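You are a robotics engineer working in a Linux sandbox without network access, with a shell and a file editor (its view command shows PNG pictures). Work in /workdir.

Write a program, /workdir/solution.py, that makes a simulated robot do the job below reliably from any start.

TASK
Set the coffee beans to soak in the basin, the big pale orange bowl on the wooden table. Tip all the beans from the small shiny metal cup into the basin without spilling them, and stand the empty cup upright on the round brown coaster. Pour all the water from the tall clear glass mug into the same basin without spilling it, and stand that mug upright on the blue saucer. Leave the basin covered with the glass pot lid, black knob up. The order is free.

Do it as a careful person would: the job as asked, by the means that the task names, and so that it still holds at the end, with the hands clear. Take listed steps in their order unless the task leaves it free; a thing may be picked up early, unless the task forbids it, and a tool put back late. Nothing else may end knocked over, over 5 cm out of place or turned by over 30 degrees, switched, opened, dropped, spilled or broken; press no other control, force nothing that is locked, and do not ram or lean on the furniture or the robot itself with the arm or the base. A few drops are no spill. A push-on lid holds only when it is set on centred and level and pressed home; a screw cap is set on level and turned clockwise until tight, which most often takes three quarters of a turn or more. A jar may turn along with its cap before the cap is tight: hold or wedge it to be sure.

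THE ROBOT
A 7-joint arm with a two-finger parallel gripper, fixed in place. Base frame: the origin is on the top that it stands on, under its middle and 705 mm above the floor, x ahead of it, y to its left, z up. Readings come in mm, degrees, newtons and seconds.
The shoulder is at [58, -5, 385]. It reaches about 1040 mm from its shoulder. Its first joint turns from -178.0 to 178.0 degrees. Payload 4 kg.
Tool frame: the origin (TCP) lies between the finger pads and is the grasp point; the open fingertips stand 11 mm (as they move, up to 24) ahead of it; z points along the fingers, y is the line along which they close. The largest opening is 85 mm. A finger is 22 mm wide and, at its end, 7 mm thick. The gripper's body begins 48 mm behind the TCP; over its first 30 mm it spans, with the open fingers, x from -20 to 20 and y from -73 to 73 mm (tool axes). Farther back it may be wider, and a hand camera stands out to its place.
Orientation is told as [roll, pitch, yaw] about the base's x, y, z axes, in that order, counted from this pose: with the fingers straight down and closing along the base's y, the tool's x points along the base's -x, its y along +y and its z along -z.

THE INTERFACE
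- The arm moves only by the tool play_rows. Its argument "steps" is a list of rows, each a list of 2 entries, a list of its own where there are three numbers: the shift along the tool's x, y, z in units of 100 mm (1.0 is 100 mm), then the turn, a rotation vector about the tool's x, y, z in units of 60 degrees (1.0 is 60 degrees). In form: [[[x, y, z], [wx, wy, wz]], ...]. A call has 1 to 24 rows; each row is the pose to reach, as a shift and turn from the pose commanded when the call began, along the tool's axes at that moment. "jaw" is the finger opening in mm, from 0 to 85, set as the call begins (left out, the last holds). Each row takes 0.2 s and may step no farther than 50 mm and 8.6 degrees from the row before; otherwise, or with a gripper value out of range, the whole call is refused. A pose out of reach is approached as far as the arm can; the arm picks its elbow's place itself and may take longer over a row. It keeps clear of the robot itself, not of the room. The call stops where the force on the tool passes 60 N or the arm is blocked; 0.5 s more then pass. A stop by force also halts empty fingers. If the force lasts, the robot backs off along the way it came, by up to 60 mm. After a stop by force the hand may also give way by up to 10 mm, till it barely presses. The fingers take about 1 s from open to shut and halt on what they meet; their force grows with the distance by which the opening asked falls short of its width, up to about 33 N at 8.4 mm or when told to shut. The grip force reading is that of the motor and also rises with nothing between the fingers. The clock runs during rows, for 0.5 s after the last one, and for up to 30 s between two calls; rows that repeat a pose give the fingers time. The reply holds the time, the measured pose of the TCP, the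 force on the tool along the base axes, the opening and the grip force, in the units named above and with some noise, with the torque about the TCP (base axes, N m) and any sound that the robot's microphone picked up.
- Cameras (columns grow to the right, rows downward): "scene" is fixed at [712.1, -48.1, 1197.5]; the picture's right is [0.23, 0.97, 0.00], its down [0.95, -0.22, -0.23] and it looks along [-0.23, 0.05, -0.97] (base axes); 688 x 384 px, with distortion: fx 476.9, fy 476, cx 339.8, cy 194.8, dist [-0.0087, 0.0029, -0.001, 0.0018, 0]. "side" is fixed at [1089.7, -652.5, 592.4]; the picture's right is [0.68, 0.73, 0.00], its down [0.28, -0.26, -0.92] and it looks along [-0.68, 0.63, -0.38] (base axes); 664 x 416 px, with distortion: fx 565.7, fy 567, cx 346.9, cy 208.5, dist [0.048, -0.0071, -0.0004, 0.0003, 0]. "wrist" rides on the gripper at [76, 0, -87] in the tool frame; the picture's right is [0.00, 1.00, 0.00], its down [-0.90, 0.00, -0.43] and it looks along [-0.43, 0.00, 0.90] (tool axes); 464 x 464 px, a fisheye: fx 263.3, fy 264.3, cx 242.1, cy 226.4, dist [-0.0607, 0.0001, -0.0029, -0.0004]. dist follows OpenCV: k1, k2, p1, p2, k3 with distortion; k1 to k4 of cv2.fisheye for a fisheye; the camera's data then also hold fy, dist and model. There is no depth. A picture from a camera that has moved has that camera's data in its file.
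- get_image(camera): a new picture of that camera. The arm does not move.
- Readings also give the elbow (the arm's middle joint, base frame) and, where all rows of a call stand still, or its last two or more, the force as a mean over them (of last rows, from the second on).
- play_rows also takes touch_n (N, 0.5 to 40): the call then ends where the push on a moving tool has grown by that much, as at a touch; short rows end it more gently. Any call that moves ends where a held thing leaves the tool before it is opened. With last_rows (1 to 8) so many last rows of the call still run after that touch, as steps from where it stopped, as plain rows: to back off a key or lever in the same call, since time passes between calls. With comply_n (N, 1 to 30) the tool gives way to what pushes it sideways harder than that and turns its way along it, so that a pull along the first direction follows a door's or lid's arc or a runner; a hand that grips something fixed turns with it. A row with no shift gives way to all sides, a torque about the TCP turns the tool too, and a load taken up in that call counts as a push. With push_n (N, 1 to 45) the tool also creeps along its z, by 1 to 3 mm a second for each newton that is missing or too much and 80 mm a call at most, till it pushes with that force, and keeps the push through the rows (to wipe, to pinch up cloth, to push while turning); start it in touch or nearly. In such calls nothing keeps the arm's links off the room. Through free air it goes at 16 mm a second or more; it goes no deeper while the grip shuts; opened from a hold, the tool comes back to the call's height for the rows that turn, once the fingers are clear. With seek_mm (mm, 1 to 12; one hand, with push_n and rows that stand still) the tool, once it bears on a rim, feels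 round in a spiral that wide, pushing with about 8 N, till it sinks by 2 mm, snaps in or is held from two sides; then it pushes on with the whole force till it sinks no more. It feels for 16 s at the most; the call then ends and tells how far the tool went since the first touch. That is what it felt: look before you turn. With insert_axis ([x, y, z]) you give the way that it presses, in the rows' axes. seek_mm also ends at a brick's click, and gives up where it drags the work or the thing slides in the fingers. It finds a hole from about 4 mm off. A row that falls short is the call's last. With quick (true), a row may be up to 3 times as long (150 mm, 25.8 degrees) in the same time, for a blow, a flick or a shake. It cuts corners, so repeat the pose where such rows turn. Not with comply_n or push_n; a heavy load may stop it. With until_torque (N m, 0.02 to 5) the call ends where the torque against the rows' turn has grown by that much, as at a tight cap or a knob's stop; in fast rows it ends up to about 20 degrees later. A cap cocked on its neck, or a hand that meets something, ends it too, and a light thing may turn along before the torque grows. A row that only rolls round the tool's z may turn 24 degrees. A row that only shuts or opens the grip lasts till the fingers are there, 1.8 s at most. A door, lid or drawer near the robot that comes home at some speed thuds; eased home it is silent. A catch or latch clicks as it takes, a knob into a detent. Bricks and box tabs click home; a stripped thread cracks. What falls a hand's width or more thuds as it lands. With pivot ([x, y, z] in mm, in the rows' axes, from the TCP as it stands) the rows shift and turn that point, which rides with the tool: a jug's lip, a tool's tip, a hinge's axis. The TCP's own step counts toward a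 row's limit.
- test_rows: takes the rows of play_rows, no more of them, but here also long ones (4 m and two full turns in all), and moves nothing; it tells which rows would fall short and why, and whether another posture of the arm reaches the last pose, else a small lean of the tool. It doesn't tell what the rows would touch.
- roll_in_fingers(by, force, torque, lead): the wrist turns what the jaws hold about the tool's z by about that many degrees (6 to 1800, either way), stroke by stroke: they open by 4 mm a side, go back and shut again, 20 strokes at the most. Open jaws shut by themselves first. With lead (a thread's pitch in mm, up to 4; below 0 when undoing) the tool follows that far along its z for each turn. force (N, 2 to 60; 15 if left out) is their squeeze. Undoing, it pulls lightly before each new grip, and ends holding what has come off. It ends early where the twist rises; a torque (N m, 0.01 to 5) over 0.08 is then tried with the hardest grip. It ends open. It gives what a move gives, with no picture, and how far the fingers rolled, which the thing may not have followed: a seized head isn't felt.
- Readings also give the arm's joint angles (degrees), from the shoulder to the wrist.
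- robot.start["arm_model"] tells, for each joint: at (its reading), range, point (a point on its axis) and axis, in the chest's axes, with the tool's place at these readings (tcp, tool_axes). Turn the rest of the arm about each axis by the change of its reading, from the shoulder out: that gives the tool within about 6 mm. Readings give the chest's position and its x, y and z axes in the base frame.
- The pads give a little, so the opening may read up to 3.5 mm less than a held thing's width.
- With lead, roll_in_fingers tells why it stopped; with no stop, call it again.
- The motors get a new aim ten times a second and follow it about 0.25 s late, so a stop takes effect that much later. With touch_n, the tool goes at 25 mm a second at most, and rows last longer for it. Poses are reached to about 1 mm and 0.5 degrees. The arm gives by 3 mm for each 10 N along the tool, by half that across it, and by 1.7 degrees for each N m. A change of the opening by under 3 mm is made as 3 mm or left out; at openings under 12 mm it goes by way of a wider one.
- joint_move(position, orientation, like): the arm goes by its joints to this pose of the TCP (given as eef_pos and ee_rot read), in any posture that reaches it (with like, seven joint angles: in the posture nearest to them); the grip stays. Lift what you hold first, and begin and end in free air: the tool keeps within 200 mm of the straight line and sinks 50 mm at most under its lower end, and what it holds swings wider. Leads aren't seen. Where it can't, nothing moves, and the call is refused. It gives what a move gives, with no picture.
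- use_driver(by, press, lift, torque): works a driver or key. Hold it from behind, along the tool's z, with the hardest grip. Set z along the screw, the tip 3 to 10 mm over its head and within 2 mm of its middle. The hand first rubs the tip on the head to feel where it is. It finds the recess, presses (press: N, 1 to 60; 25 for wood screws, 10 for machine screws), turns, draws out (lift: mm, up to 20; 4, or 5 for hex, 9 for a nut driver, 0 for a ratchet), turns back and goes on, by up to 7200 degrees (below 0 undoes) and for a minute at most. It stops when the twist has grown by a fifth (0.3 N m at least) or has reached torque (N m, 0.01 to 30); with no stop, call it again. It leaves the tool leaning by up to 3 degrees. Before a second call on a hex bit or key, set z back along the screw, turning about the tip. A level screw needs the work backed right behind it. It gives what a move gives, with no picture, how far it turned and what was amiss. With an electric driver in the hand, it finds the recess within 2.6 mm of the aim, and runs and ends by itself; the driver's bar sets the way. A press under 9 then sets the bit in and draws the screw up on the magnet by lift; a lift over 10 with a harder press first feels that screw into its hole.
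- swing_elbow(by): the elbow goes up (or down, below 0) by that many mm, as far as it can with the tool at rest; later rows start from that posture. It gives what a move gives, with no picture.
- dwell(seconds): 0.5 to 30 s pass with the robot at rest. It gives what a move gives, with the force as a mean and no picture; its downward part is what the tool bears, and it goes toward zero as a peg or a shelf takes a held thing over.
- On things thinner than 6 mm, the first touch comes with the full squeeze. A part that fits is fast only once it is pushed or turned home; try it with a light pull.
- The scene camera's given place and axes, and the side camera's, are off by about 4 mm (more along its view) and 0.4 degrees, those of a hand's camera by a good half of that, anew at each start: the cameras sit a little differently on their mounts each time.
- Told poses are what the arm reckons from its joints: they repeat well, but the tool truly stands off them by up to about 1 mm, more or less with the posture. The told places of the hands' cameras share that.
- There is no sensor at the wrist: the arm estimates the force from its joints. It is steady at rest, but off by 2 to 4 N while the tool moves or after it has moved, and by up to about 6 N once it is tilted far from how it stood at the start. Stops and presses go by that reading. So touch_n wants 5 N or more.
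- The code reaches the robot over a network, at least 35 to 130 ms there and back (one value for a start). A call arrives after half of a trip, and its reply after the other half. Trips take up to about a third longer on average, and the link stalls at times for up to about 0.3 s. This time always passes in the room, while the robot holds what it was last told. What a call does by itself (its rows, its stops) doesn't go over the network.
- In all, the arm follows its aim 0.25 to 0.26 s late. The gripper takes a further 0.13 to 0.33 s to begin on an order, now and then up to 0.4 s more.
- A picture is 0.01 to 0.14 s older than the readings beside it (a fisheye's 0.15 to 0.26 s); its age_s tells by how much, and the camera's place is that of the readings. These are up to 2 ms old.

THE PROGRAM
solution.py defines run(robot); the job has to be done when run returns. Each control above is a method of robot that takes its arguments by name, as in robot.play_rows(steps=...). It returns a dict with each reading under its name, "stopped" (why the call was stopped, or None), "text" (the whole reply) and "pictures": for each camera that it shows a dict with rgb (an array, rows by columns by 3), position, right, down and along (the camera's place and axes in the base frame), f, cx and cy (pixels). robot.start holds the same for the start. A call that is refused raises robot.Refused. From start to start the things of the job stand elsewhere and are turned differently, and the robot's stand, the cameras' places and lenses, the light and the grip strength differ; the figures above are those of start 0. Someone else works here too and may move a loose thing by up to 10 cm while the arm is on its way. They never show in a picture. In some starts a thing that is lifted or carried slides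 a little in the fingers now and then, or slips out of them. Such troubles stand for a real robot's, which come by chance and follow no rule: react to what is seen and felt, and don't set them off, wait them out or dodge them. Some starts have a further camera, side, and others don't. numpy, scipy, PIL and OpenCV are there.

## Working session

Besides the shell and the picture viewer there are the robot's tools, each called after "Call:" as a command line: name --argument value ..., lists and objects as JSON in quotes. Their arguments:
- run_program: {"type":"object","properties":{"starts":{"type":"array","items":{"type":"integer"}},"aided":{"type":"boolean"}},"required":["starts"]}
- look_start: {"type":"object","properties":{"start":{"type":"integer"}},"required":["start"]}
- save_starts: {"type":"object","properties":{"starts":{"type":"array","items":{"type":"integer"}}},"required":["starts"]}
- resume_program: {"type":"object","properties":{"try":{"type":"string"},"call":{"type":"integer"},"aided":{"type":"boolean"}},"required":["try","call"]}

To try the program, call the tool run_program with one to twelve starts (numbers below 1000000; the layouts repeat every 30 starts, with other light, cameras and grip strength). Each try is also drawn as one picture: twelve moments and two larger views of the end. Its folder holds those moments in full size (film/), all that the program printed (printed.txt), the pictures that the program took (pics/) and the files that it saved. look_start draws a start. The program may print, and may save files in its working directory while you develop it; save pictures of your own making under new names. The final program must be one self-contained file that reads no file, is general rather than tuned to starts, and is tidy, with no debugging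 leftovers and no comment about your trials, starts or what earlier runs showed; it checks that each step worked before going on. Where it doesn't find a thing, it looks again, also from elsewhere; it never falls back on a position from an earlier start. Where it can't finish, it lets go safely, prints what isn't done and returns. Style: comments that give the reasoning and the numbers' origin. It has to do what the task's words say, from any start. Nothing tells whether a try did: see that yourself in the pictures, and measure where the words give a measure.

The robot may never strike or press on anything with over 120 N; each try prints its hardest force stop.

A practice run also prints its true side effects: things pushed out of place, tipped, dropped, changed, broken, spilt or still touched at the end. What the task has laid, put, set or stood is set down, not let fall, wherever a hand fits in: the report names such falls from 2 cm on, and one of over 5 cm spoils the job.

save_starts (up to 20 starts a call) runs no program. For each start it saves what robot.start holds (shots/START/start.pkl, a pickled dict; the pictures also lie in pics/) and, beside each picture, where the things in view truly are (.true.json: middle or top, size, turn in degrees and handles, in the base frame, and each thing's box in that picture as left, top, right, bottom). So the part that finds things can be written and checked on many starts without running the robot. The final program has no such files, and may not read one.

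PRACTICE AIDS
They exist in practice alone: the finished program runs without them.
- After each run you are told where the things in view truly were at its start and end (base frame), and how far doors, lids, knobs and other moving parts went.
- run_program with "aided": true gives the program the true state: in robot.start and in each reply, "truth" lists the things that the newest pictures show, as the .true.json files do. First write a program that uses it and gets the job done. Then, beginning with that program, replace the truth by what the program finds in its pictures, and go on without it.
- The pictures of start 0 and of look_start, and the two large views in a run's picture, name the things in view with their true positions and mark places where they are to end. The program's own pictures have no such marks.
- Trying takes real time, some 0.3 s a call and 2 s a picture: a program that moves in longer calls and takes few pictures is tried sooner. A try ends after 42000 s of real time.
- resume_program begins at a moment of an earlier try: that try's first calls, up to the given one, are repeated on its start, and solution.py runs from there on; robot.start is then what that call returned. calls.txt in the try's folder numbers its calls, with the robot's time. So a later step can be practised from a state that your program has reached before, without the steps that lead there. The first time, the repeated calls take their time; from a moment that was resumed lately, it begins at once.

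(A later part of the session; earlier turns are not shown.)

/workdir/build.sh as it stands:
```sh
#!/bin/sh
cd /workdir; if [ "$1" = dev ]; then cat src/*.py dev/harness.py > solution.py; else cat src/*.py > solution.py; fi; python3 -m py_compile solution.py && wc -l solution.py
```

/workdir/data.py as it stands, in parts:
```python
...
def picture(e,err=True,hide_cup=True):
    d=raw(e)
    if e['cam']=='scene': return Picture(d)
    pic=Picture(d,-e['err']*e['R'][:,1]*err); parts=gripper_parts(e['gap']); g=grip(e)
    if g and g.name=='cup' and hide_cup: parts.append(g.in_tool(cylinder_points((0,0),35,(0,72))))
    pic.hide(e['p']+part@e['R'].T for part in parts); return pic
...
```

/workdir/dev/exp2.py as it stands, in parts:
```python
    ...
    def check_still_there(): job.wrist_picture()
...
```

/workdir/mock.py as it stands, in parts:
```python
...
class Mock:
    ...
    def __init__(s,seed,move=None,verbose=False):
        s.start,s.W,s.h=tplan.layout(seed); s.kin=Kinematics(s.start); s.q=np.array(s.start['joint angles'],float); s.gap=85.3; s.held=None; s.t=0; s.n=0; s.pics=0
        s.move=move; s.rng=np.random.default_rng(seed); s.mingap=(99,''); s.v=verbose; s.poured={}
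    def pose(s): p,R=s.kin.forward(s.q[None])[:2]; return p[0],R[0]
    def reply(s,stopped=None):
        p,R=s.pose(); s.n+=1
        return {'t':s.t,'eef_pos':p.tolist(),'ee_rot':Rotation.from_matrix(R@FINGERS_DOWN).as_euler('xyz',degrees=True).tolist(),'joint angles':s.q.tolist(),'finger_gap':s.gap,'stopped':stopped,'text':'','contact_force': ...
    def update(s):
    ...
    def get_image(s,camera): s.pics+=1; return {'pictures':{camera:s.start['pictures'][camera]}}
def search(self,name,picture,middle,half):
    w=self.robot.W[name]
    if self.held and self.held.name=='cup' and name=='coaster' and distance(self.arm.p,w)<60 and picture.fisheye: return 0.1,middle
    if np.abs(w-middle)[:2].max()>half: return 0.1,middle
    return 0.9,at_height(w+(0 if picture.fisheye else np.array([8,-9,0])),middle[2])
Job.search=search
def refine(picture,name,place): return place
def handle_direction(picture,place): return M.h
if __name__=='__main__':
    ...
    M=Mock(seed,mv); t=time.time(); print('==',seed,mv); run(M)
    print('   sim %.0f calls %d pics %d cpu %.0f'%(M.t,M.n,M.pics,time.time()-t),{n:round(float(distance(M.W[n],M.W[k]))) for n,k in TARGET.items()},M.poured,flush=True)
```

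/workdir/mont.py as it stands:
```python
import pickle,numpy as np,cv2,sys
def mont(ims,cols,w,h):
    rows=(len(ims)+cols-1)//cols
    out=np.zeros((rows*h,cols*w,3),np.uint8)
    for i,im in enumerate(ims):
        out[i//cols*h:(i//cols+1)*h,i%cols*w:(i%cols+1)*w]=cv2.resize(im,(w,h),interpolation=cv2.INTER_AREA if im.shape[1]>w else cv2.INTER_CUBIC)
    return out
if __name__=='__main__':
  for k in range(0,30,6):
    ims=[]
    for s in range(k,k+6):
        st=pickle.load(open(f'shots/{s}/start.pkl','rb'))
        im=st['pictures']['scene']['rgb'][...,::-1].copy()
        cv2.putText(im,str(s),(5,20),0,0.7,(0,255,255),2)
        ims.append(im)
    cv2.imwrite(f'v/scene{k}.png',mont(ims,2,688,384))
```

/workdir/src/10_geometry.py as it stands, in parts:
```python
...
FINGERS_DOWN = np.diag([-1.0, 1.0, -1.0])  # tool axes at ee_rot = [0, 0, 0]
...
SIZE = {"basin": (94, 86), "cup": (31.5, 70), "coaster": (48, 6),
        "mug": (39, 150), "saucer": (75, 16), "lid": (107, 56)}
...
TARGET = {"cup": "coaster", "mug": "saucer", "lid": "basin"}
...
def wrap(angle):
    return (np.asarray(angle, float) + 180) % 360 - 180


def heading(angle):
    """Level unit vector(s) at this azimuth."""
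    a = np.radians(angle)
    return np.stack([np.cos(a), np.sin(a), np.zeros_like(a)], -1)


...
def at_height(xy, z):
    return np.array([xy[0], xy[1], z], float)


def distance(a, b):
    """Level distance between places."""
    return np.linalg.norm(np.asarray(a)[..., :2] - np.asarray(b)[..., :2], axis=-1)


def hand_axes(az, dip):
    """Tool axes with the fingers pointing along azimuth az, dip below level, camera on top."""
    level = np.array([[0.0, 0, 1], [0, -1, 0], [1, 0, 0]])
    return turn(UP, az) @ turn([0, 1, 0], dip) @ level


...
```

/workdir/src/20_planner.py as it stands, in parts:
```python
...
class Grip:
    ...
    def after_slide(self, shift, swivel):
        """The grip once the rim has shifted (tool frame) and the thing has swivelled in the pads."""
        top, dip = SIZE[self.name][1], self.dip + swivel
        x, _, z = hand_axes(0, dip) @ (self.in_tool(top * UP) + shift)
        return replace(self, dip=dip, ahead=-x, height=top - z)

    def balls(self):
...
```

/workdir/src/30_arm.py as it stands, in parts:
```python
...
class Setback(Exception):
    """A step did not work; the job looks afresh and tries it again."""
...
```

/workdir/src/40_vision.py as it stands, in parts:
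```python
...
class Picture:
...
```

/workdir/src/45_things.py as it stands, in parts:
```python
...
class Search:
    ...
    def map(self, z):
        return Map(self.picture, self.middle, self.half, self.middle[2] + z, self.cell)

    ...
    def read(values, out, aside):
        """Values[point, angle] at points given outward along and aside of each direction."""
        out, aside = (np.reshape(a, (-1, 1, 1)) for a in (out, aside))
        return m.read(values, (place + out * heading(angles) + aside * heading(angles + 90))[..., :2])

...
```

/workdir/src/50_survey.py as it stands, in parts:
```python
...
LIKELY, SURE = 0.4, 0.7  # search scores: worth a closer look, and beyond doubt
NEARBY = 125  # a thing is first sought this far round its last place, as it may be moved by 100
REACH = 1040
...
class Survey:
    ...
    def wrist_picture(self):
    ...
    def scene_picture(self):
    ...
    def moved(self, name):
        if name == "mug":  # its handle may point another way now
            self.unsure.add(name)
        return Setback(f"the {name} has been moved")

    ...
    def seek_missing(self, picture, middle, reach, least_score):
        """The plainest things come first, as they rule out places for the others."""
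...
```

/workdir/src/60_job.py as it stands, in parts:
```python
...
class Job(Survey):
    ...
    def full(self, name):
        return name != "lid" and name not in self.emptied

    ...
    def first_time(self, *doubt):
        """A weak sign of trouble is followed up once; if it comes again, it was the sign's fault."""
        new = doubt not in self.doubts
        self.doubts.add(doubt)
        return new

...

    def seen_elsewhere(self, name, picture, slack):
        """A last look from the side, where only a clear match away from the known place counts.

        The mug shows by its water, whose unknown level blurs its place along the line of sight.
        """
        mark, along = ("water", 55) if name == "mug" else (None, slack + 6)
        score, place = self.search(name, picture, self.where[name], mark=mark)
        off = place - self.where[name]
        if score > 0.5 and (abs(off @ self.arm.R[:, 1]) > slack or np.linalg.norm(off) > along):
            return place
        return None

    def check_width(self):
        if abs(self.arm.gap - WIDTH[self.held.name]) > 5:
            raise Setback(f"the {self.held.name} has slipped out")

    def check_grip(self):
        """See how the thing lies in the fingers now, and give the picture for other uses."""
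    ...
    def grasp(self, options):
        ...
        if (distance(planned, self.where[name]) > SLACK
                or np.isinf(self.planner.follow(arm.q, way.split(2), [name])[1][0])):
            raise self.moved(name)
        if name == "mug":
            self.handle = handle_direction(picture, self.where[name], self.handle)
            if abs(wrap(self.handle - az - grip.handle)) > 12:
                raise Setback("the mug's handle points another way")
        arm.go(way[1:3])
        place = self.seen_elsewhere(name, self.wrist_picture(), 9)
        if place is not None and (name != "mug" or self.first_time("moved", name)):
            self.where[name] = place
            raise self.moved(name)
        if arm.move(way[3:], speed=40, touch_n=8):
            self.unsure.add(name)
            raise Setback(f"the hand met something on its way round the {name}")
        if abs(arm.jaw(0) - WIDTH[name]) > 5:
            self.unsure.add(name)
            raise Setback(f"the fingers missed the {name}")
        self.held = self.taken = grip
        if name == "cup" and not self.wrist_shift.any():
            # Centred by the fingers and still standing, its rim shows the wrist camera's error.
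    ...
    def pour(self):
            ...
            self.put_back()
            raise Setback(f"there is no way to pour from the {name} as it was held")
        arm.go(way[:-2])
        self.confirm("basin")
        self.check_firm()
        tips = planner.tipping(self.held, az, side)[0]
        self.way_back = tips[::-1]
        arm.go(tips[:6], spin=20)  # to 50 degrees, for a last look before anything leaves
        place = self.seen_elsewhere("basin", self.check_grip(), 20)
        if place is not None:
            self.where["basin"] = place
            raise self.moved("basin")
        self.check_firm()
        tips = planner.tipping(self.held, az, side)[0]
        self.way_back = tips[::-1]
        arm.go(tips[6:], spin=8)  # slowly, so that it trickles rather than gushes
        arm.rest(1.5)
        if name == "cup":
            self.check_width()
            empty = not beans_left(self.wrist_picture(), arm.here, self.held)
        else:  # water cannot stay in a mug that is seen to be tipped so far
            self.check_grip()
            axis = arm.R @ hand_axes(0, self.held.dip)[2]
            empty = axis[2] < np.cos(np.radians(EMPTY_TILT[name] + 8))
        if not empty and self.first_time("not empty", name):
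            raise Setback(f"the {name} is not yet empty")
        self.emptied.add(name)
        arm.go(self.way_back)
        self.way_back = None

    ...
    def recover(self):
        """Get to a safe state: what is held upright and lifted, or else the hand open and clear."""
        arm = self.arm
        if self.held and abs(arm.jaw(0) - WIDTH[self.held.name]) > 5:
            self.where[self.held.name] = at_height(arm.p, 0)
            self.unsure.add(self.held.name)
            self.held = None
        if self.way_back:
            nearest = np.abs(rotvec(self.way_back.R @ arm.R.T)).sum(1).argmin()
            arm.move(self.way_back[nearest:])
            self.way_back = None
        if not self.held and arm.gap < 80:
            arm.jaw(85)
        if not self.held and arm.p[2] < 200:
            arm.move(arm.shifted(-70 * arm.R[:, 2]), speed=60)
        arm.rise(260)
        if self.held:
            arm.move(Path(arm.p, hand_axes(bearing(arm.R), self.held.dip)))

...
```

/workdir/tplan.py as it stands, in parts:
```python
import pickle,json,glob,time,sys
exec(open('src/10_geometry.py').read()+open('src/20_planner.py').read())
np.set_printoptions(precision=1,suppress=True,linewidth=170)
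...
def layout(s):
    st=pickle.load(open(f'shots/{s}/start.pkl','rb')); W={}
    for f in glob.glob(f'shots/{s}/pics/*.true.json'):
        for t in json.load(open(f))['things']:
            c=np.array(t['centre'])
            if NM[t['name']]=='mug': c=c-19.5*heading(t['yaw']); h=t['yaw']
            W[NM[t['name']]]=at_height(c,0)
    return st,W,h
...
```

```bash
cd /workdir && python3 - <<'E'
def sub(f,a,b):
    s=open(f).read(); assert s.count(a)==1,(f,a,s.count(a)); open(f,'w').write(s.replace(a,b))
J='src/60_job.py'; P='src/20_planner.py'
s=open(J).read(); a=s.index('    def seen_elsewhere'); b=s.index('    def check_width')
s=s[:a]+'''    def check_still_there(self, name, picture, slack):
        """A last look from the side, where only a match away from the known place counts.

        The mug shows by its water, whose unknown level blurs its place along the line of sight.
        """
        mark, along = ("water", 55) if name == "mug" else (None, slack + 6)
        score, place = self.search(name, picture, self.where[name], mark=mark)
        off = place - self.where[name]
        if abs(off @ self.arm.R[:, 1]) > slack or np.linalg.norm(off) > along:
            if score > 0.8 or score > 0.5 and self.first_time("moved", name):
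                self.where[name] = place
                raise self.moved(name)

'''+s[b:]
open(J,'w').write(s)
sub(J,'''        place = self.seen_elsewhere(name, self.wrist_picture(), 9)
        if place is not None and (name != "mug" or self.first_time("moved", name)):
            self.where[name] = place
            raise self.moved(name)
''','''        self.check_still_there(name, self.wrist_picture(), 9)
''')
sub(J,'''        place = self.seen_elsewhere("basin", self.check_grip(), 20)
        if place is not None:
            self.where["basin"] = place
            raise self.moved("basin")
''','''        self.check_still_there("basin", self.check_grip(), 20)
''')
sub(J,'''        if not empty and self.first_time("not empty", name):
            raise Setback(f"the {name} is not yet empty")
''','''        if not empty:
            if self.first_time("not empty", name):
                raise Setback(f"the {name} is not yet empty")
            print(f"Not done: something seems to be left in the {name}.")
''')
sub(J,'''            self.where[self.held.name] = at_height(arm.p, 0)
            self.unsure.add(self.held.name)
            self.held = None
''','''            name, self.held = self.held.name, None
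            seat = self.planner.seat(TARGET[name])
            over_seat = distance(arm.p, seat) < SIZE[TARGET[name]][0]
            self.where[name] = at_height(arm.p, seat[2] if over_seat else 0)
            self.unsure.add(name)
''')
sub(P,'''        top, dip = SIZE[self.name][1], self.dip + swivel
''','''        top, dip = SIZE[self.name][1], self.dip + swivel
        if self.name == "cup":  # any flatter, the hand would meet the table before the cup does
            dip = max(dip, 22)
''')
sub('mock.py','def search(self,name,picture,middle,half):','def search(self,name,picture,middle,half=NEARBY,mark=None):')
sub('mock.py','''Job.search=search''','''Survey.search=search
def fit_rim(*a): return np.full(4,1e-3)
def beans_left(*a): return False''')
sub('mock.py','def handle_direction(picture,place):','def handle_direction(picture,place,e=None):')
sub('mock.py','''    if self.held and self.held.name=='cup' and name=='coaster' and distance(self.arm.p,w)<60 and picture.fisheye: return 0.1,middle
    if np.abs(w-middle)[:2].max()>half''','''    if distance(w,middle)>half''')
sub('mock.py',"s.move=move; ","s.move=move; s.top=0; ")
sub('mock.py',"        p,R=s.pose()\n        if s.held:","        p,R=s.pose(); s.top=max(s.top,p[2])\n        if s.held:")
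sub('mock.py',"M.poured,flush","M.poured,'top %.0f'%M.top,flush")
E
(OMP_NUM_THREADS=1 python3 mock.py "range(0,15)" > o1.txt 2>&1 &  OMP_NUM_THREADS=1 python3 mock.py "range(15,30)" > o2.txt 2>&1; wait); cat o1.txt o2.txt
```

```text
== 0 None
   sim 171 calls 60 pics 33 cpu 12 {'cup': 0, 'mug': 0, 'lid': 0} {'cup': np.float64(13.0), 'mug': np.float64(12.0)} top 723
== 1 None
   sim 223 calls 82 pics 37 cpu 11 {'cup': 0, 'mug': 0, 'lid': 0} {'cup': np.float64(13.0), 'mug': np.float64(13.0)} top 758
== 2 None
   sim 184 calls 61 pics 33 cpu 15 {'cup': 0, 'mug': 0, 'lid': 0} {'cup': np.float64(13.0), 'mug': np.float64(12.0)} top 660
== 3 None
   sim 174 calls 61 pics 33 cpu 11 {'cup': 0, 'mug': 0, 'lid': 0} {'cup': np.float64(13.0), 'mug': np.float64(12.0)} top 613
== 4 None
   sim 181 calls 65 pics 33 cpu 11 {'cup': 0, 'mug': 0, 'lid': 0} {'cup': np.float64(13.0), 'mug': np.float64(12.0)} top 701
== 5 None
   sim 210 calls 71 pics 35 cpu 11 {'cup': 0, 'mug': 0, 'lid': 0} {'cup': np.float64(13.0), 'mug': np.float64(14.0)} top 788
== 6 None
   sim 184 calls 61 pics 33 cpu 11 {'cup': 0, 'mug': 0, 'lid': 0} {'cup': np.float64(13.0), 'mug': np.float64(12.0)} top 857
== 7 None
   sim 200 calls 68 pics 35 cpu 11 {'cup': 0, 'mug': 0, 'lid': 0} {'cup': np.float64(13.0), 'mug': np.float64(14.0)} top 524
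== 8 None
   sim 181 calls 62 pics 33 cpu 11 {'cup': 0, 'mug': 0, 'lid': 0} {'cup': np.float64(13.0), 'mug': np.float64(12.0)} top 741
== 9 None
   sim 187 calls 63 pics 33 cpu 12 {'cup': 0, 'mug': 0, 'lid': 0} {'cup': np.float64(13.0), 'mug': np.float64(12.0)} top 771
== 10 None
   sim 180 calls 63 pics 33 cpu 16 {'cup': 0, 'mug': 0, 'lid': 0} {'cup': np.float64(13.0), 'mug': np.float64(12.0)} top 825
== 11 None
   sim 181 calls 60 pics 33 cpu 14 {'cup': 0, 'mug': 0, 'lid': 0} {'cup': np.float64(13.0), 'mug': np.float64(12.0)} top 445
== 12 None
   sim 175 calls 62 pics 33 cpu 13 {'cup': 0, 'mug': 0, 'lid': 0} {'cup': np.float64(13.0), 'mug': np.float64(12.0)} top 849
== 13 None
   sim 171 calls 59 pics 33 cpu 12 {'cup': 0, 'mug': 0, 'lid': 0} {'cup': np.float64(13.0), 'mug': np.float64(12.0)} top 551
== 14 None
   sim 195 calls 69 pics 35 cpu 12 {'cup': 0, 'mug': 0, 'lid': 0} {'cup': np.float64(13.0), 'mug': np.float64(14.0)} top 721
== 15 None
   sim 173 calls 61 pics 33 cpu 9 {'cup': 0, 'mug': 0, 'lid': 0} {'cup': np.float64(13.0), 'mug': np.float64(12.0)} top 553
== 16 None
   sim 167 calls 60 pics 33 cpu 10 {'cup': 0, 'mug': 0, 'lid': 0} {'cup': np.float64(13.0), 'mug': np.float64(12.0)} top 703
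== 17 None
   sim 177 calls 60 pics 33 cpu 11 {'cup': 0, 'mug': 0, 'lid': 0} {'cup': np.float64(13.0), 'mug': np.float64(12.0)} top 380
== 18 None
   sim 198 calls 69 pics 35 cpu 12 {'cup': 0, 'mug': 0, 'lid': 0} {'cup': np.float64(13.0), 'mug': np.float64(14.0)} top 740
== 19 None
   sim 176 calls 60 pics 33 cpu 10 {'cup': 0, 'mug': 0, 'lid': 0} {'cup': np.float64(13.0), 'mug': np.float64(12.0)} top 585
== 20 None
   sim 174 calls 62 pics 33 cpu 11 {'cup': 0, 'mug': 0, 'lid': 0} {'cup': np.float64(13.0), 'mug': np.float64(12.0)} top 579
== 21 None
   sim 175 calls 61 pics 33 cpu 11 {'cup': 0, 'mug': 0, 'lid': 0} {'cup': np.float64(13.0), 'mug': np.float64(12.0)} top 674
== 22 None
   sim 182 calls 62 pics 33 cpu 12 {'cup': 0, 'mug': 0, 'lid': 0} {'cup': np.float64(13.0), 'mug': np.float64(12.0)} top 617
== 23 None
   sim 174 calls 59 pics 33 cpu 12 {'cup': 0, 'mug': 0, 'lid': 0} {'cup': np.float64(13.0), 'mug': np.float64(12.0)} top 508
== 24 None
   sim 173 calls 61 pics 33 cpu 12 {'cup': 0, 'mug': 0, 'lid': 0} {'cup': np.float64(13.0), 'mug': np.float64(12.0)} top 592
== 25 None
   sim 182 calls 61 pics 33 cpu 11 {'cup': 0, 'mug': 0, 'lid': 0} {'cup': np.float64(13.0), 'mug': np.float64(12.0)} top 440
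== 26 None
   sim 175 calls 61 pics 33 cpu 12 {'cup': 0, 'mug': 0, 'lid': 0} {'cup': np.float64(13.0), 'mug': np.float64(12.0)} top 628
== 27 None
   sim 188 calls 64 pics 33 cpu 13 {'cup': 0, 'mug': 0, 'lid': 0} {'cup': np.float64(13.0), 'mug': np.float64(12.0)} top 686
== 28 None
   sim 210 calls 73 pics 35 cpu 11 {'cup': 0, 'mug': 0, 'lid': 0} {'cup': np.float64(13.0), 'mug': np.float64(14.0)} top 860
== 29 None
   sim 180 calls 62 pics 33 cpu 12 {'cup': 0, 'mug': 0, 'lid': 0} {'cup': np.float64(13.0), 'mug': np.float64(12.0)} top 756
```

```bash
cd /workdir && cat > tv3.py <<'E'
import sys,pickle,time,glob
import tplan
exec(''.join(open(f).read() for f in sorted(glob.glob('src/*.py'))))
class R:
    def __init__(s,st): s.start=st
    def get_image(s,camera): return {'pictures':s.start['pictures']}
for s in eval(sys.argv[1]):
    st,W,h=tplan.layout(s); job=Job(R(st)); t=time.time(); pic=job.scene_picture(); job.seek_missing(pic,job.base,REACH,SURE)
    bad={n:round(float(distance(p,W[n]))) for n,p in job.where.items() if distance(p,W[n])>25}; miss=set(job.missing)
    job.seek_missing(pic,job.base,REACH,LIKELY)
    bad2={n:round(float(distance(job.where[n],W[n]))) for n in miss-job.missing}
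    if bad or miss: print(s,'WRONG' if bad else '',bad,'missing',miss,'weak',bad2,'%.1fs'%(time.time()-t),flush=True)
E
(OMP_NUM_THREADS=1 python3 tv3.py "range(0,50)" > o1.txt 2>&1 &  OMP_NUM_THREADS=1 python3 tv3.py "range(50,100)" > o2.txt 2>&1; wait); cat o1.txt o2.txt
cat > dev/harness.py <<'E'


# ---- development harness (not part of the final program) ----
import json, time, sys, pickle
np.set_printoptions(precision=1, suppress=True, linewidth=200)
NM={'cup of coffee beans':'cup','popcorn bowl':'basin','cork coaster':'coaster','glass mug':'mug','saucer':'saucer','glass pot lid':'lid'}
class Proxy:
    def __init__(s, robot):
        s.r=robot; s.start=robot.start; s.Refused=robot.Refused; s.T={}; s.job=None; s.n=0; s.t=0; s.rel=None; s.pics=[]; s.take(robot.start,'start')
    def place(s,n):
        t=s.T[n]; c=np.array(t['centre'],float)
        if n=='mug': c=c-19.5*heading(t['yaw'])
        return at_height(c,t['foot_top_z'][0])
    def take(s,o,what):
        for t in o.get('truth') or []:
            n=NM.get(t['name'])
            if not n: continue
            old=s.T.get(n); s.T[n]=t
            held=s.job and s.job.held and s.job.held.name==n
            if old and not held and (np.abs(np.subtract(old['centre'],t['centre'])).max()>2 or abs(old['tilt']-t['tilt'])>1):
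                print(f'    [{s.n}] TRUTH {n} moved during {what}',old['centre'],'->',t['centre'],'yaw',old['yaw'],t['yaw'],'tilt',t['tilt'])
    def __getattr__(s,k):
        f=getattr(s.r,k)
        def g(**a):
            o=f(**a); s.n+=1; s.take(o,k); who=[sys._getframe(i).f_code.co_name for i in (1,2,3)]
            if 't' in o: s.t=o['t']
            if k=='get_image':
                j=s.job; s.pics.append(dict(n=s.n,cam=a['camera'],who=who,p=j.arm.p.tolist(),R=j.arm.R.tolist(),q=j.arm.q.tolist(),gap=j.arm.gap,held=j.held and [j.held.name,float(j.held.dip),float(j.held.height),j.held.handle,float(j.held.ahead)],emptied=sorted(j.emptied),shift=j.wrist_shift.tolist(),sshift=j.scene_shift.tolist(),truth=dict(s.T),seen=[NM[t['name']] for t in o.get('truth') or [] if t['name'] in NM],where={k:v.tolist() for k,v in j.where.items()},pos=list(map(float,o['pictures'][a['camera']]['position']))))
                json.dump(s.pics,open('log.json','w'))
            elif 'eef_pos' in o:
                x=''; j=s.job
                if j.held and j.held.name in s.T and any(NM.get(t['name'])==j.held.name for t in o.get('truth') or []):
                    R=Rotation.from_euler('xyz',o['ee_rot'],degrees=True).as_matrix()@FINGERS_DOWN; A=R@hand_axes(0,j.taken.dip).T
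                    t=s.T[j.held.name]; rel=(np.array(t['centre'])-o['eef_pos'])@A
                    x=f" rel {rel} tilt {t['tilt']} / {np.degrees(np.arccos(A[2,2])):.0f}"
                snd=o.get('sound') or o.get('sounds') or ''
                print(f"    [{s.n}] {o['t']:.1f} {k[:5]} {who[2] if who[1] in ('go','travel','joint_leg') else who[1]} {np.array(o['eef_pos'])} F{np.array(o['contact_force'])} gap {o['finger_gap']} {o['grip_force']}{x} {(o['stopped'] or '')[:90]} {snd}")
            return o
        return g
_init=Job.__init__
def _i(self,robot): _init(self,robot); robot.job=self
Job.__init__=_i
_search=Survey.search
def _s(self,name,picture,middle,reach=NEARBY,mark=None):
    sc,pl=_search(self,name,picture,middle,reach,mark); who=[sys._getframe(i).f_code.co_name for i in (1,2)]; P=self.robot
    if who[0]!='notice_moves' or distance(pl,middle)>25 and sc>.45:
        print(f'  search {name} {who[0]} {who[1]} score {sc:.2f} off {(pl-middle)[:2]}',('err %s'%(pl-P.place(name))[:2]) if name in P.T else pl[:2])
    return sc,pl
Survey.search=_s
_hd=handle_direction
def handle_direction(picture,place,expected=None):
    h=_hd(picture,place,expected); T=PROXY.T
    print('  handle',h,'expected',expected,'err %.0f'%wrap(h-T['mug']['yaw']) if 'mug' in T else ''); return h
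_fr=fit_rim
def fit_rim(*a):
    r=_fr(*a); print('  fit',r,'dip %.0f height %.0f ahead %.0f'%(a[2].dip,a[2].height,a[2].ahead)); return r
_g=Job.grasp
def _gg(self,options):
    print('  GRASP',[(round(float(o[0]),1),o[1].name,o[1].dip,o[1].height,o[1].handle,round(float(o[2])))+tuple(o[4:]) for o in options[:2]]); o=_g(self,options); print('  shifts',self.wrist_shift,self.scene_shift); return o
Job.grasp=_gg
_run=run
def run(robot):
    global PROXY
    PROXY=Proxy(robot); t=time.time(); _run(PROXY)
    print('END sim',PROXY.t,'calls',PROXY.n,'real',round(time.time()-t),'cpu',round(time.process_time()))
E
python3 - <<'E'
s=open('/workdir/data.py').read()
s=s.replace("pic=Picture(d,-e['err']*e['R'][:,1]*err);","pic=Picture(d,e['R']@e['shift']*err if 'shift' in e else -e['err']*e['R'][:,1]*err);")
open('/workdir/data.py','w').write(s)
E
./build.sh dev
```

```text
3  {} missing {'lid'} weak {} 3.9s
4  {} missing {'mug'} weak {'mug': 329} 4.5s
5  {} missing {'mug'} weak {'mug': 5} 4.4s
7  {} missing {'lid'} weak {} 3.7s
13  {} missing {'basin', 'cup', 'coaster'} weak {'basin': 16, 'cup': 19} 4.6s
19  {} missing {'lid'} weak {'lid': 16} 4.0s
22  {} missing {'lid', 'basin'} weak {'basin': 5} 4.4s
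25  {} missing {'cup', 'coaster'} weak {} 4.5s
27  {} missing {'cup'} weak {'cup': 12} 4.1s
33  {} missing {'lid'} weak {} 4.2s
38  {} missing {'lid', 'basin'} weak {} 4.8s
40  {} missing {'coaster'} weak {} 4.0s
48  {} missing {'mug'} weak {'mug': 731} 4.5s
51  {} missing {'coaster'} weak {'coaster': 10} 3.9s
52  {} missing {'lid'} weak {} 3.8s
53  {} missing {'lid'} weak {'lid': 6} 3.9s
56  {} missing {'basin'} weak {'basin': 11} 3.7s
60  {} missing {'mug'} weak {'mug': 731} 4.9s
62  {} missing {'mug'} weak {'mug': 158} 4.8s
64  {} missing {'saucer', 'basin'} weak {'basin': 9} 4.1s
65  {} missing {'lid'} weak {'lid': 11} 3.9s
68  {} missing {'lid'} weak {'lid': 4} 4.0s
71  {} missing {'coaster'} weak {} 3.9s
76  {} missing {'saucer'} weak {} 4.0s
77  {} missing {'lid'} weak {'lid': 5} 4.2s
80  {} missing {'saucer'} weak {'saucer': 16} 3.9s
84  {} missing {'lid'} weak {} 4.3s
85  {} missing {'saucer'} weak {'saucer': 19} 4.0s
86  {} missing {'saucer'} weak {} 3.9s
95  {} missing {'mug'} weak {'mug': 9} 4.9s
97  {} missing {'coaster', 'basin'} weak {'basin': 2} 4.3s
98  {} missing {'lid'} weak {} 3.9s
99  {} missing {'lid'} weak {} 3.9s
1594 solution.py
```

Call:
run_program --starts '[45,61,7,35,58,62,64,56,57,40,50,59]' --aided true

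```text
start 45: the program ran to its end; ended at 213 s after 99 calls; force stops 0; side effects: none; picture: runs/013_start45/film.png
truly, at the start (base frame, mm): cup of coffee beans middle [370.0, -203.0, 35.0], turned -177.0 degrees; popcorn bowl middle [404.0, -417.0, 43.0], turned -173.0 degrees; cork coaster middle [508.0, 36.0, 3.0], turned 25.0 degrees; glass mug middle [525.0, -809.0, 75.0], turned -86.0 degrees; saucer middle [206.0, -626.0, 8.0], turned -74.0 degrees; glass pot lid middle [150.0, -350.0, 28.0], turned -90.0 degrees
truly, at the end (base frame, mm): cup of coffee beans middle [506.0, 34.0, 41.0], turned -140.0 degrees; popcorn bowl middle [404.0, -417.0, 43.0], turned -173.0 degrees; cork coaster middle [508.0, 36.0, 3.0], turned 25.0 degrees; glass mug middle [203.0, -651.0, 80.0], turned -103.0 degrees; saucer middle [206.0, -626.0, 8.0], turned -74.0 degrees; glass pot lid middle [407.0, -419.0, 114.0], turned -90.0 degrees
truly, parts that move: coffee mill drawer slides from 0 (shut) to 75 (open) mm: 0 at the start, 0 to 0 on the way, 0 at the end
.9] F[ 1.1 -2.  -4. ] gap 77.7 33.0 rel [ 14.  -14.8  -0.9] tilt 1 / 0 stopped in row 4: the force on the tool changed by as much as was asked; the commanded pos 
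    [72] 172.9 play_ let_go [ 209.1 -630.5   81.9] F[ 1.2 -1.8 -3.1] gap 85.0 0.0  
    [73] 175.1 play_ put_on_target [ 168.5 -560.2  107.9] F[ 0.4 -1.9 -1.9] gap 85.0 0.1  
  search saucer locate put_on_target score 0.88 off [ 4.1 -5.2] err [ 5.4 -6.1]
    [75] 177.6 play_ put_on_target [ 201.  -616.9  226.9] F[ 0.9  0.4 -1.2] gap 85.0 0.0  
  search mug locate put_on_target score 0.86 off [ 4.9 -5.7] err [ 4.8 -0.7]
  GRASP [(0.5, 'lid', 65, 57, None, 45), (0.5, 'lid', 65, 57, None, 60)]
    [78] 182.1 joint <genexpr> [ 146.6 -566.2  340.9] F[ 0.3 -0.9 -1.4] gap 85.0 0.1  
    [79] 185.2 joint <genexpr> [ 113.4 -388.2  125.2] F[-0.2 -1.   0.4] gap 85.0 0.1  
  search lid locate grasp score 0.90 off [2. 0.] err [ 2.  -1.3]
    [81] 186.6 play_ grasp [ 126.6 -376.6  133.9] F[-1.6 -0.1 -1.6] gap 85.0 0.1  
  search lid check_still_there grasp score 0.90 off [-0.5  0.2] err [ 2.2 -0.8]
    [83] 190.9 play_ grasp [ 153.2 -351.1   56.8] F[-1.5 -0.2  1.3] gap 85.0 0.0  
    [84] 193.6 play_ grasp [ 153.4 -351.1   56.7] F[-0.5  0.2  0.7] gap 41.3 33.8  
  shifts [-3.   0.6  3.6] [-6.8  3.   0. ]
    [85] 195.4 play_ pick_up [ 152.3 -351.2   87.1] F[-0.2 -0.3 -5.7] gap 41.3 34.0 rel [ -1.4   0.4 -28.1] tilt 0 / 0  
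    [88] 198.7 play_ carry_over [ 407.2 -412.9  177.8] F[-0.4  1.2 -5. ] gap 41.3 33.7 rel [ -1.8  -0.1 -27.8] tilt 1 / 0  
  search basin locate confirm score 0.76 off [-0.2 -3.7] err [ 2.3 -0. ]
    [90] 200.0 play_ come_down [ 406.3 -417.   172.9] F[-0.2  1.6 -2.9] gap 41.3 34.0 rel [ -1.6   0.1 -28.9] tilt 0 / 0  
    [92] 204.1 play_ touch_down [ 407.6 -417.6  142.7] F[-0.4  1.1 -1.7] gap 41.3 33.7 rel [ -1.4  -0.5 -28.7] tilt 0 / 0 stopped in row 17: the force on the tool changed by as much as was asked; the commanded po 
    [93] 206.7 play_ let_go [ 407.5 -417.6  143. ] F[ 1.3  0.3 -0.2] gap 84.7 0.1  
    [94] 208.9 play_ put_on_target [ 381.6 -442.9  219.8] F[0.8 1.  0. ] gap 84.7 0.1  
    [95] 210.0 play_ put_on_target [ 370.9 -454.7  210.5] F[0.8 0.7 0.3] gap 84.7 0.0  
  search lid locate put_on_target score 0.92 off [ 0.9 -2.8] err [ 0.9 -0.9]
    [97] 212.8 joint <genexpr> [ 160.4 -632.9  319.2] F[ 0.3 -0.7  0. ] gap 84.7 0.0  
  search mug locate inspect score 0.85 off [ 1.3 -3.1] err [ 4.7 -4.4]
  handle -106.0 expected -100.0 err -3
END sim 212.8 calls 99 real 2900 cpu 26

start 61: the program ran to its end; ended at 336 s after 152 calls; force stops 0; side effects: none; picture: runs/013_start61/film.png
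truly, at the start (base frame, mm): cup of coffee beans middle [455.0, 104.0, 35.0], turned -26.0 degrees; popcorn bowl middle [457.0, -252.0, 43.0], turned 131.0 degrees; cork coaster middle [398.0, -35.0, 3.0], turned -113.0 degrees; glass mug middle [485.0, -778.0, 75.0], turned 127.0 degrees; saucer middle [209.0, -682.0, 8.0], turned -140.0 degrees; glass pot lid middle [150.0, -300.0, 28.0], turned -90.0 degrees
truly, at the end (base frame, mm): cup of coffee beans middle [397.0, -33.0, 41.0], turned -71.0 degrees; popcorn bowl middle [457.0, -254.0, 43.0], turned 131.0 degrees; cork coaster middle [398.0, -35.0, 3.0], turned -114.0 degrees; glass mug middle [198.0, -697.0, 80.0], turned -126.0 degrees; saucer middle [209.0, -682.0, 8.0], turned -140.0 degrees; glass pot lid middle [456.0, -254.0, 114.0], turned -89.0 degrees
truly, parts that move: coffee mill drawer slides from 0 (shut) to 75 (open) mm: 0 at the start, 0 to 0 on the way, 0 at the end; coffee mill crank turns from 0 (shut) to 360 (open) degrees: 0 at the start, 0 to 0 on the way, 0 at the end
the tool changed by as much as was asked; the commanded po 
    [124] 288.8 play_ let_go [ 205.  -672.8  110.9] F[ 0.5  5.7 -0.1] gap 85.1 0.1  
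    [125] 291.8 play_ put_on_target [ 187.  -604.3  156.2] F[ 1.1  3.2 -0.3] gap 85.1 0.1  
  search saucer locate put_on_target score 0.85 off [1.2 0.3] err [-0.8  1.9]
    [127] 294.0 play_ put_on_target [ 204.1 -667.5  219.7] F[-1.   4.2 -1. ] gap 85.1 0.0  
  search mug locate put_on_target score 0.90 off [1.1 4.1] err [-1.3  4.9]
  GRASP [(0.5, 'lid', 65, 57, None, 90), (0.5, 'lid', 65, 57, None, 90)]
    [130] 300.1 joint <genexpr> [ 297.3 -596.3  671.4] F[ 0.4  4.2 -1.9] gap 85.1 0.0  
    [131] 302.8 joint travel [ 317.2 -537.6  323.4] F[-1.1  2.4  0. ] gap 85.1 0.1  
    [132] 305.4 joint travel [ 148.5 -349.2  124.6] F[-0.7  2.6 -1.1] gap 85.1 0.1  
  search lid locate grasp score 0.90 off [-0.5 -4.2] err [-1.6 -1.2]
    [134] 306.8 play_ grasp [ 149.6 -336.7  134.6] F[ 0.9  0.7 -1.8] gap 85.1 0.0  
  search lid check_still_there grasp score 0.91 off [-0.7  0.1] err [-1.8 -0.6]
    [136] 311.2 play_ grasp [ 148.8 -300.5   56.7] F[ 0.   1.1 -2.1] gap 85.1 0.0  
    [137] 314.2 play_ grasp [ 149.3 -300.7   56.9] F[-0.3 -0.1 -1.2] gap 41.4 24.0  
  shifts [-6.8  1.4  7.6] [-2.7  0.1  0. ]
    [138] 316.0 play_ pick_up [ 148.8 -301.    87.3] F[ 1.7  0.4 -2.7] gap 41.4 24.3 rel [  1.   -0.1 -29.3] tilt 0 / 0  
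    [141] 320.0 play_ carry_over [ 455.4 -249.7  177.4] F[ 0.3  1.4 -5.1] gap 41.4 24.5 rel [  0.5   0.4 -33.4] tilt 1 / 0  
  search basin locate confirm score 0.81 off [-0.4 -3.1] err [-1.8 -0.7]
    [143] 321.4 play_ come_down [ 455.3 -254.6  172.6] F[ 0.4  1.7 -5.4] gap 41.4 24.4 rel [  0.7   0.1 -33.6] tilt 1 / 0  
    [145] 325.1 play_ touch_down [ 455.8 -254.4  147.7] F[-0.6  0.8 -4.1] gap 41.4 24.5 rel [  0.6   0.1 -33.7] tilt 0 / 1 stopped in row 15: the force on the tool changed by as much as was asked; the commanded po 
    [146] 327.9 play_ let_go [ 456.1 -254.7  147.7] F[-1.1  1.3 -1.8] gap 85.1 0.0  
    [147] 330.1 play_ put_on_target [ 456.1 -290.8  224.9] F[ 0.7  2.  -0.7] gap 85.1 0.1  
    [148] 331.3 play_ put_on_target [ 455.6 -306.8  215.7] F[-1.4  0.  -2.1] gap 85.1 0.0  
  search lid locate put_on_target score 0.91 off [-1. -1.] err [-1.4 -1.4]
    [150] 336.2 joint <genexpr> [ 162.6 -653.6  318.9] F[ 0.8  2.1 -0.6] gap 85.1 0.1  
  search mug locate inspect score 0.79 off [ 1.1 -4.9] err [-0.5 -3. ]
  handle -130.0 expected -135.0 err -4
END sim 336.2 calls 152 real 4324 cpu 38

start 7: the program ran to its end; ended at 301 s after 133 calls; force stops 0; side effects: none; picture: runs/013_start7/film.png
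truly, at the start (base frame, mm): cup of coffee beans middle [367.0, 84.0, 35.0], turned -140.0 degrees; popcorn bowl middle [479.0, -384.0, 43.0], turned 174.0 degrees; cork coaster middle [328.0, -97.0, 3.0], turned -63.0 degrees; glass mug middle [383.0, -724.0, 75.0], turned 88.0 degrees; saucer middle [187.0, -662.0, 8.0], turned -65.0 degrees; glass pot lid middle [150.0, -350.0, 28.0], turned -90.0 degrees
truly, at the end (base frame, mm): cup of coffee beans middle [328.0, -99.0, 41.0], turned -178.0 degrees; popcorn bowl middle [479.0, -384.0, 43.0], turned 174.0 degrees; cork coaster middle [328.0, -97.0, 3.0], turned -63.0 degrees; glass mug middle [207.0, -667.0, 80.0], turned -9.0 degrees; saucer middle [187.0, -662.0, 8.0], turned -65.0 degrees; glass pot lid middle [478.0, -384.0, 114.0], turned -105.0 degrees
truly, parts that move: coffee mill drawer slides from 0 (shut) to 75 (open) mm: 0 at the start, 0 to 0 on the way, 0 at the end; coffee mill crank turns from 0 (shut) to 360 (open) degrees: 0 at the start, 0 to 0 on the way, 0 at the end
y_ recover [ 147.4 -381.1  242.6] F[-0.3 -1.9  0. ] gap 85.3 0.1  
    [105] 256.5 play_ rise [ 147.2 -380.3  259.2] F[-1.6 -2.  -1.1] gap 85.3 0.0  
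    [107] 258.1 joint <genexpr> [ 122.9 -385.8  319.1] F[ 1.  -1.4 -1.6] gap 85.3 0.1  
  search lid locate inspect score 0.89 off [-23.3  12.7] err [-2.1  3.1]
  GRASP [(0.7, 'lid', 65, 57, None, 75), (0.7, 'lid', 65, 57, None, 60)]
    [109] 261.1 joint joint_leg [  55.1 -459.8  285.2] F[-0.2  0.4  0.3] gap 85.3 0.0  
    [110] 262.8 joint joint_leg [  14.6 -529.9  321. ] F[ 1.6  0.1 -0.2] gap 85.3 0.1  
    [111] 265.5 joint travel [  76.  -566.6  443.8] F[ 0.8 -1.5  0.3] gap 85.3 0.1  
    [112] 268.1 joint travel [ 188.4 -582.1  274.2] F[ 1.4 -2.3  0.1] gap 85.3 0.0  
    [113] 270.7 joint travel [ 131.8 -397.1  124.9] F[-0.7  0.4 -1.5] gap 85.3 0.1  
  search lid locate grasp score 0.92 off [ 0.7 -3.7] err [-1.5 -0.7]
    [115] 272.2 play_ grasp [ 136.3 -385.7  134.2] F[-1.7 -1.1 -0.8] gap 85.3 0.1  
  search lid check_still_there grasp score 0.92 off [-0.1  0.1] err [-1.1 -0.6]
    [117] 276.6 play_ grasp [ 146.4 -350.6   56.8] F[ 0.4 -1.1 -0.2] gap 85.3 0.1  
    [118] 279.8 play_ grasp [ 146.7 -350.7   56.8] F[-0.5 -1.  -1.5] gap 41.6 40.2  
  shifts [-1.9  2.9  1.2] [-5.6 -6.8  0. ]
    [119] 281.6 play_ pick_up [ 145.7 -350.    87. ] F[-0.3 -1.4 -5.2] gap 41.6 40.9 rel [  1.1  -0.1 -29. ] tilt 0 / 0  
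    [122] 285.6 play_ carry_over [ 481.2 -381.7  178.1] F[-1.7 -1.4 -3.5] gap 41.6 40.3 rel [  0.9  -0.3 -29.1] tilt 0 / 0  
  search basin locate confirm score 0.75 off [-4.8 -2.9] err [-2.5 -1.3]
    [124] 287.1 play_ come_down [ 476.6 -385.9  173.5] F[-0.7 -1.4 -0.9] gap 41.6 40.5 rel [  0.9   0.1 -28.5] tilt 0 / 0  
    [126] 291.3 play_ touch_down [ 477.  -384.5  142.8] F[ 0.1 -2.2 -3.2] gap 41.6 40.6 rel [  1.   -0.6 -28.8] tilt 0 / 0 stopped in row 18: the force on the tool changed by as much as was asked; the commanded po 
    [127] 294.1 play_ let_go [ 477.1 -384.3  142.7] F[ 0.1 -2.1 -0.1] gap 85.3 0.1  
    [128] 296.3 play_ put_on_target [ 458.2 -415.4  219.7] F[-0.8 -1.9 -0.3] gap 84.8 0.0  
    [129] 297.5 play_ put_on_target [ 451.1 -429.2  210.5] F[-1.5 -2.2 -0.3] gap 84.8 0.1  
  search lid locate put_on_target score 0.93 off [-3.  -0.7] err [-4.1 -1.4]
    [131] 301.1 joint <genexpr> [ 142.9 -634.7  318.8] F[-1.1 -1.   0.9] gap 84.8 0.1  
  search mug locate inspect score 0.85 off [-0.4 -4.6] err [ 0.1 -1.3]
  handle -6.0 expected -10.0 err 3
END sim 301.1 calls 133 real 3932 cpu 32

start 35: the program ran to its end; ended at 271 s after 117 calls; force stops 0; side effects: none; picture: runs/013_start35/film.png
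truly, at the start (base frame, mm): cup of coffee beans middle [207.0, 189.0, 35.0], turned -136.0 degrees; popcorn bowl middle [631.0, 3.0, 43.0], turned 47.0 degrees; cork coaster middle [252.0, 387.0, 3.0], turned -60.0 degrees; glass mug middle [860.0, -131.0, 75.0], turned -163.0 degrees; saucer middle [547.0, -462.0, 8.0], turned 40.0 degrees; glass pot lid middle [354.0, -141.0, 28.0], turned -45.0 degrees
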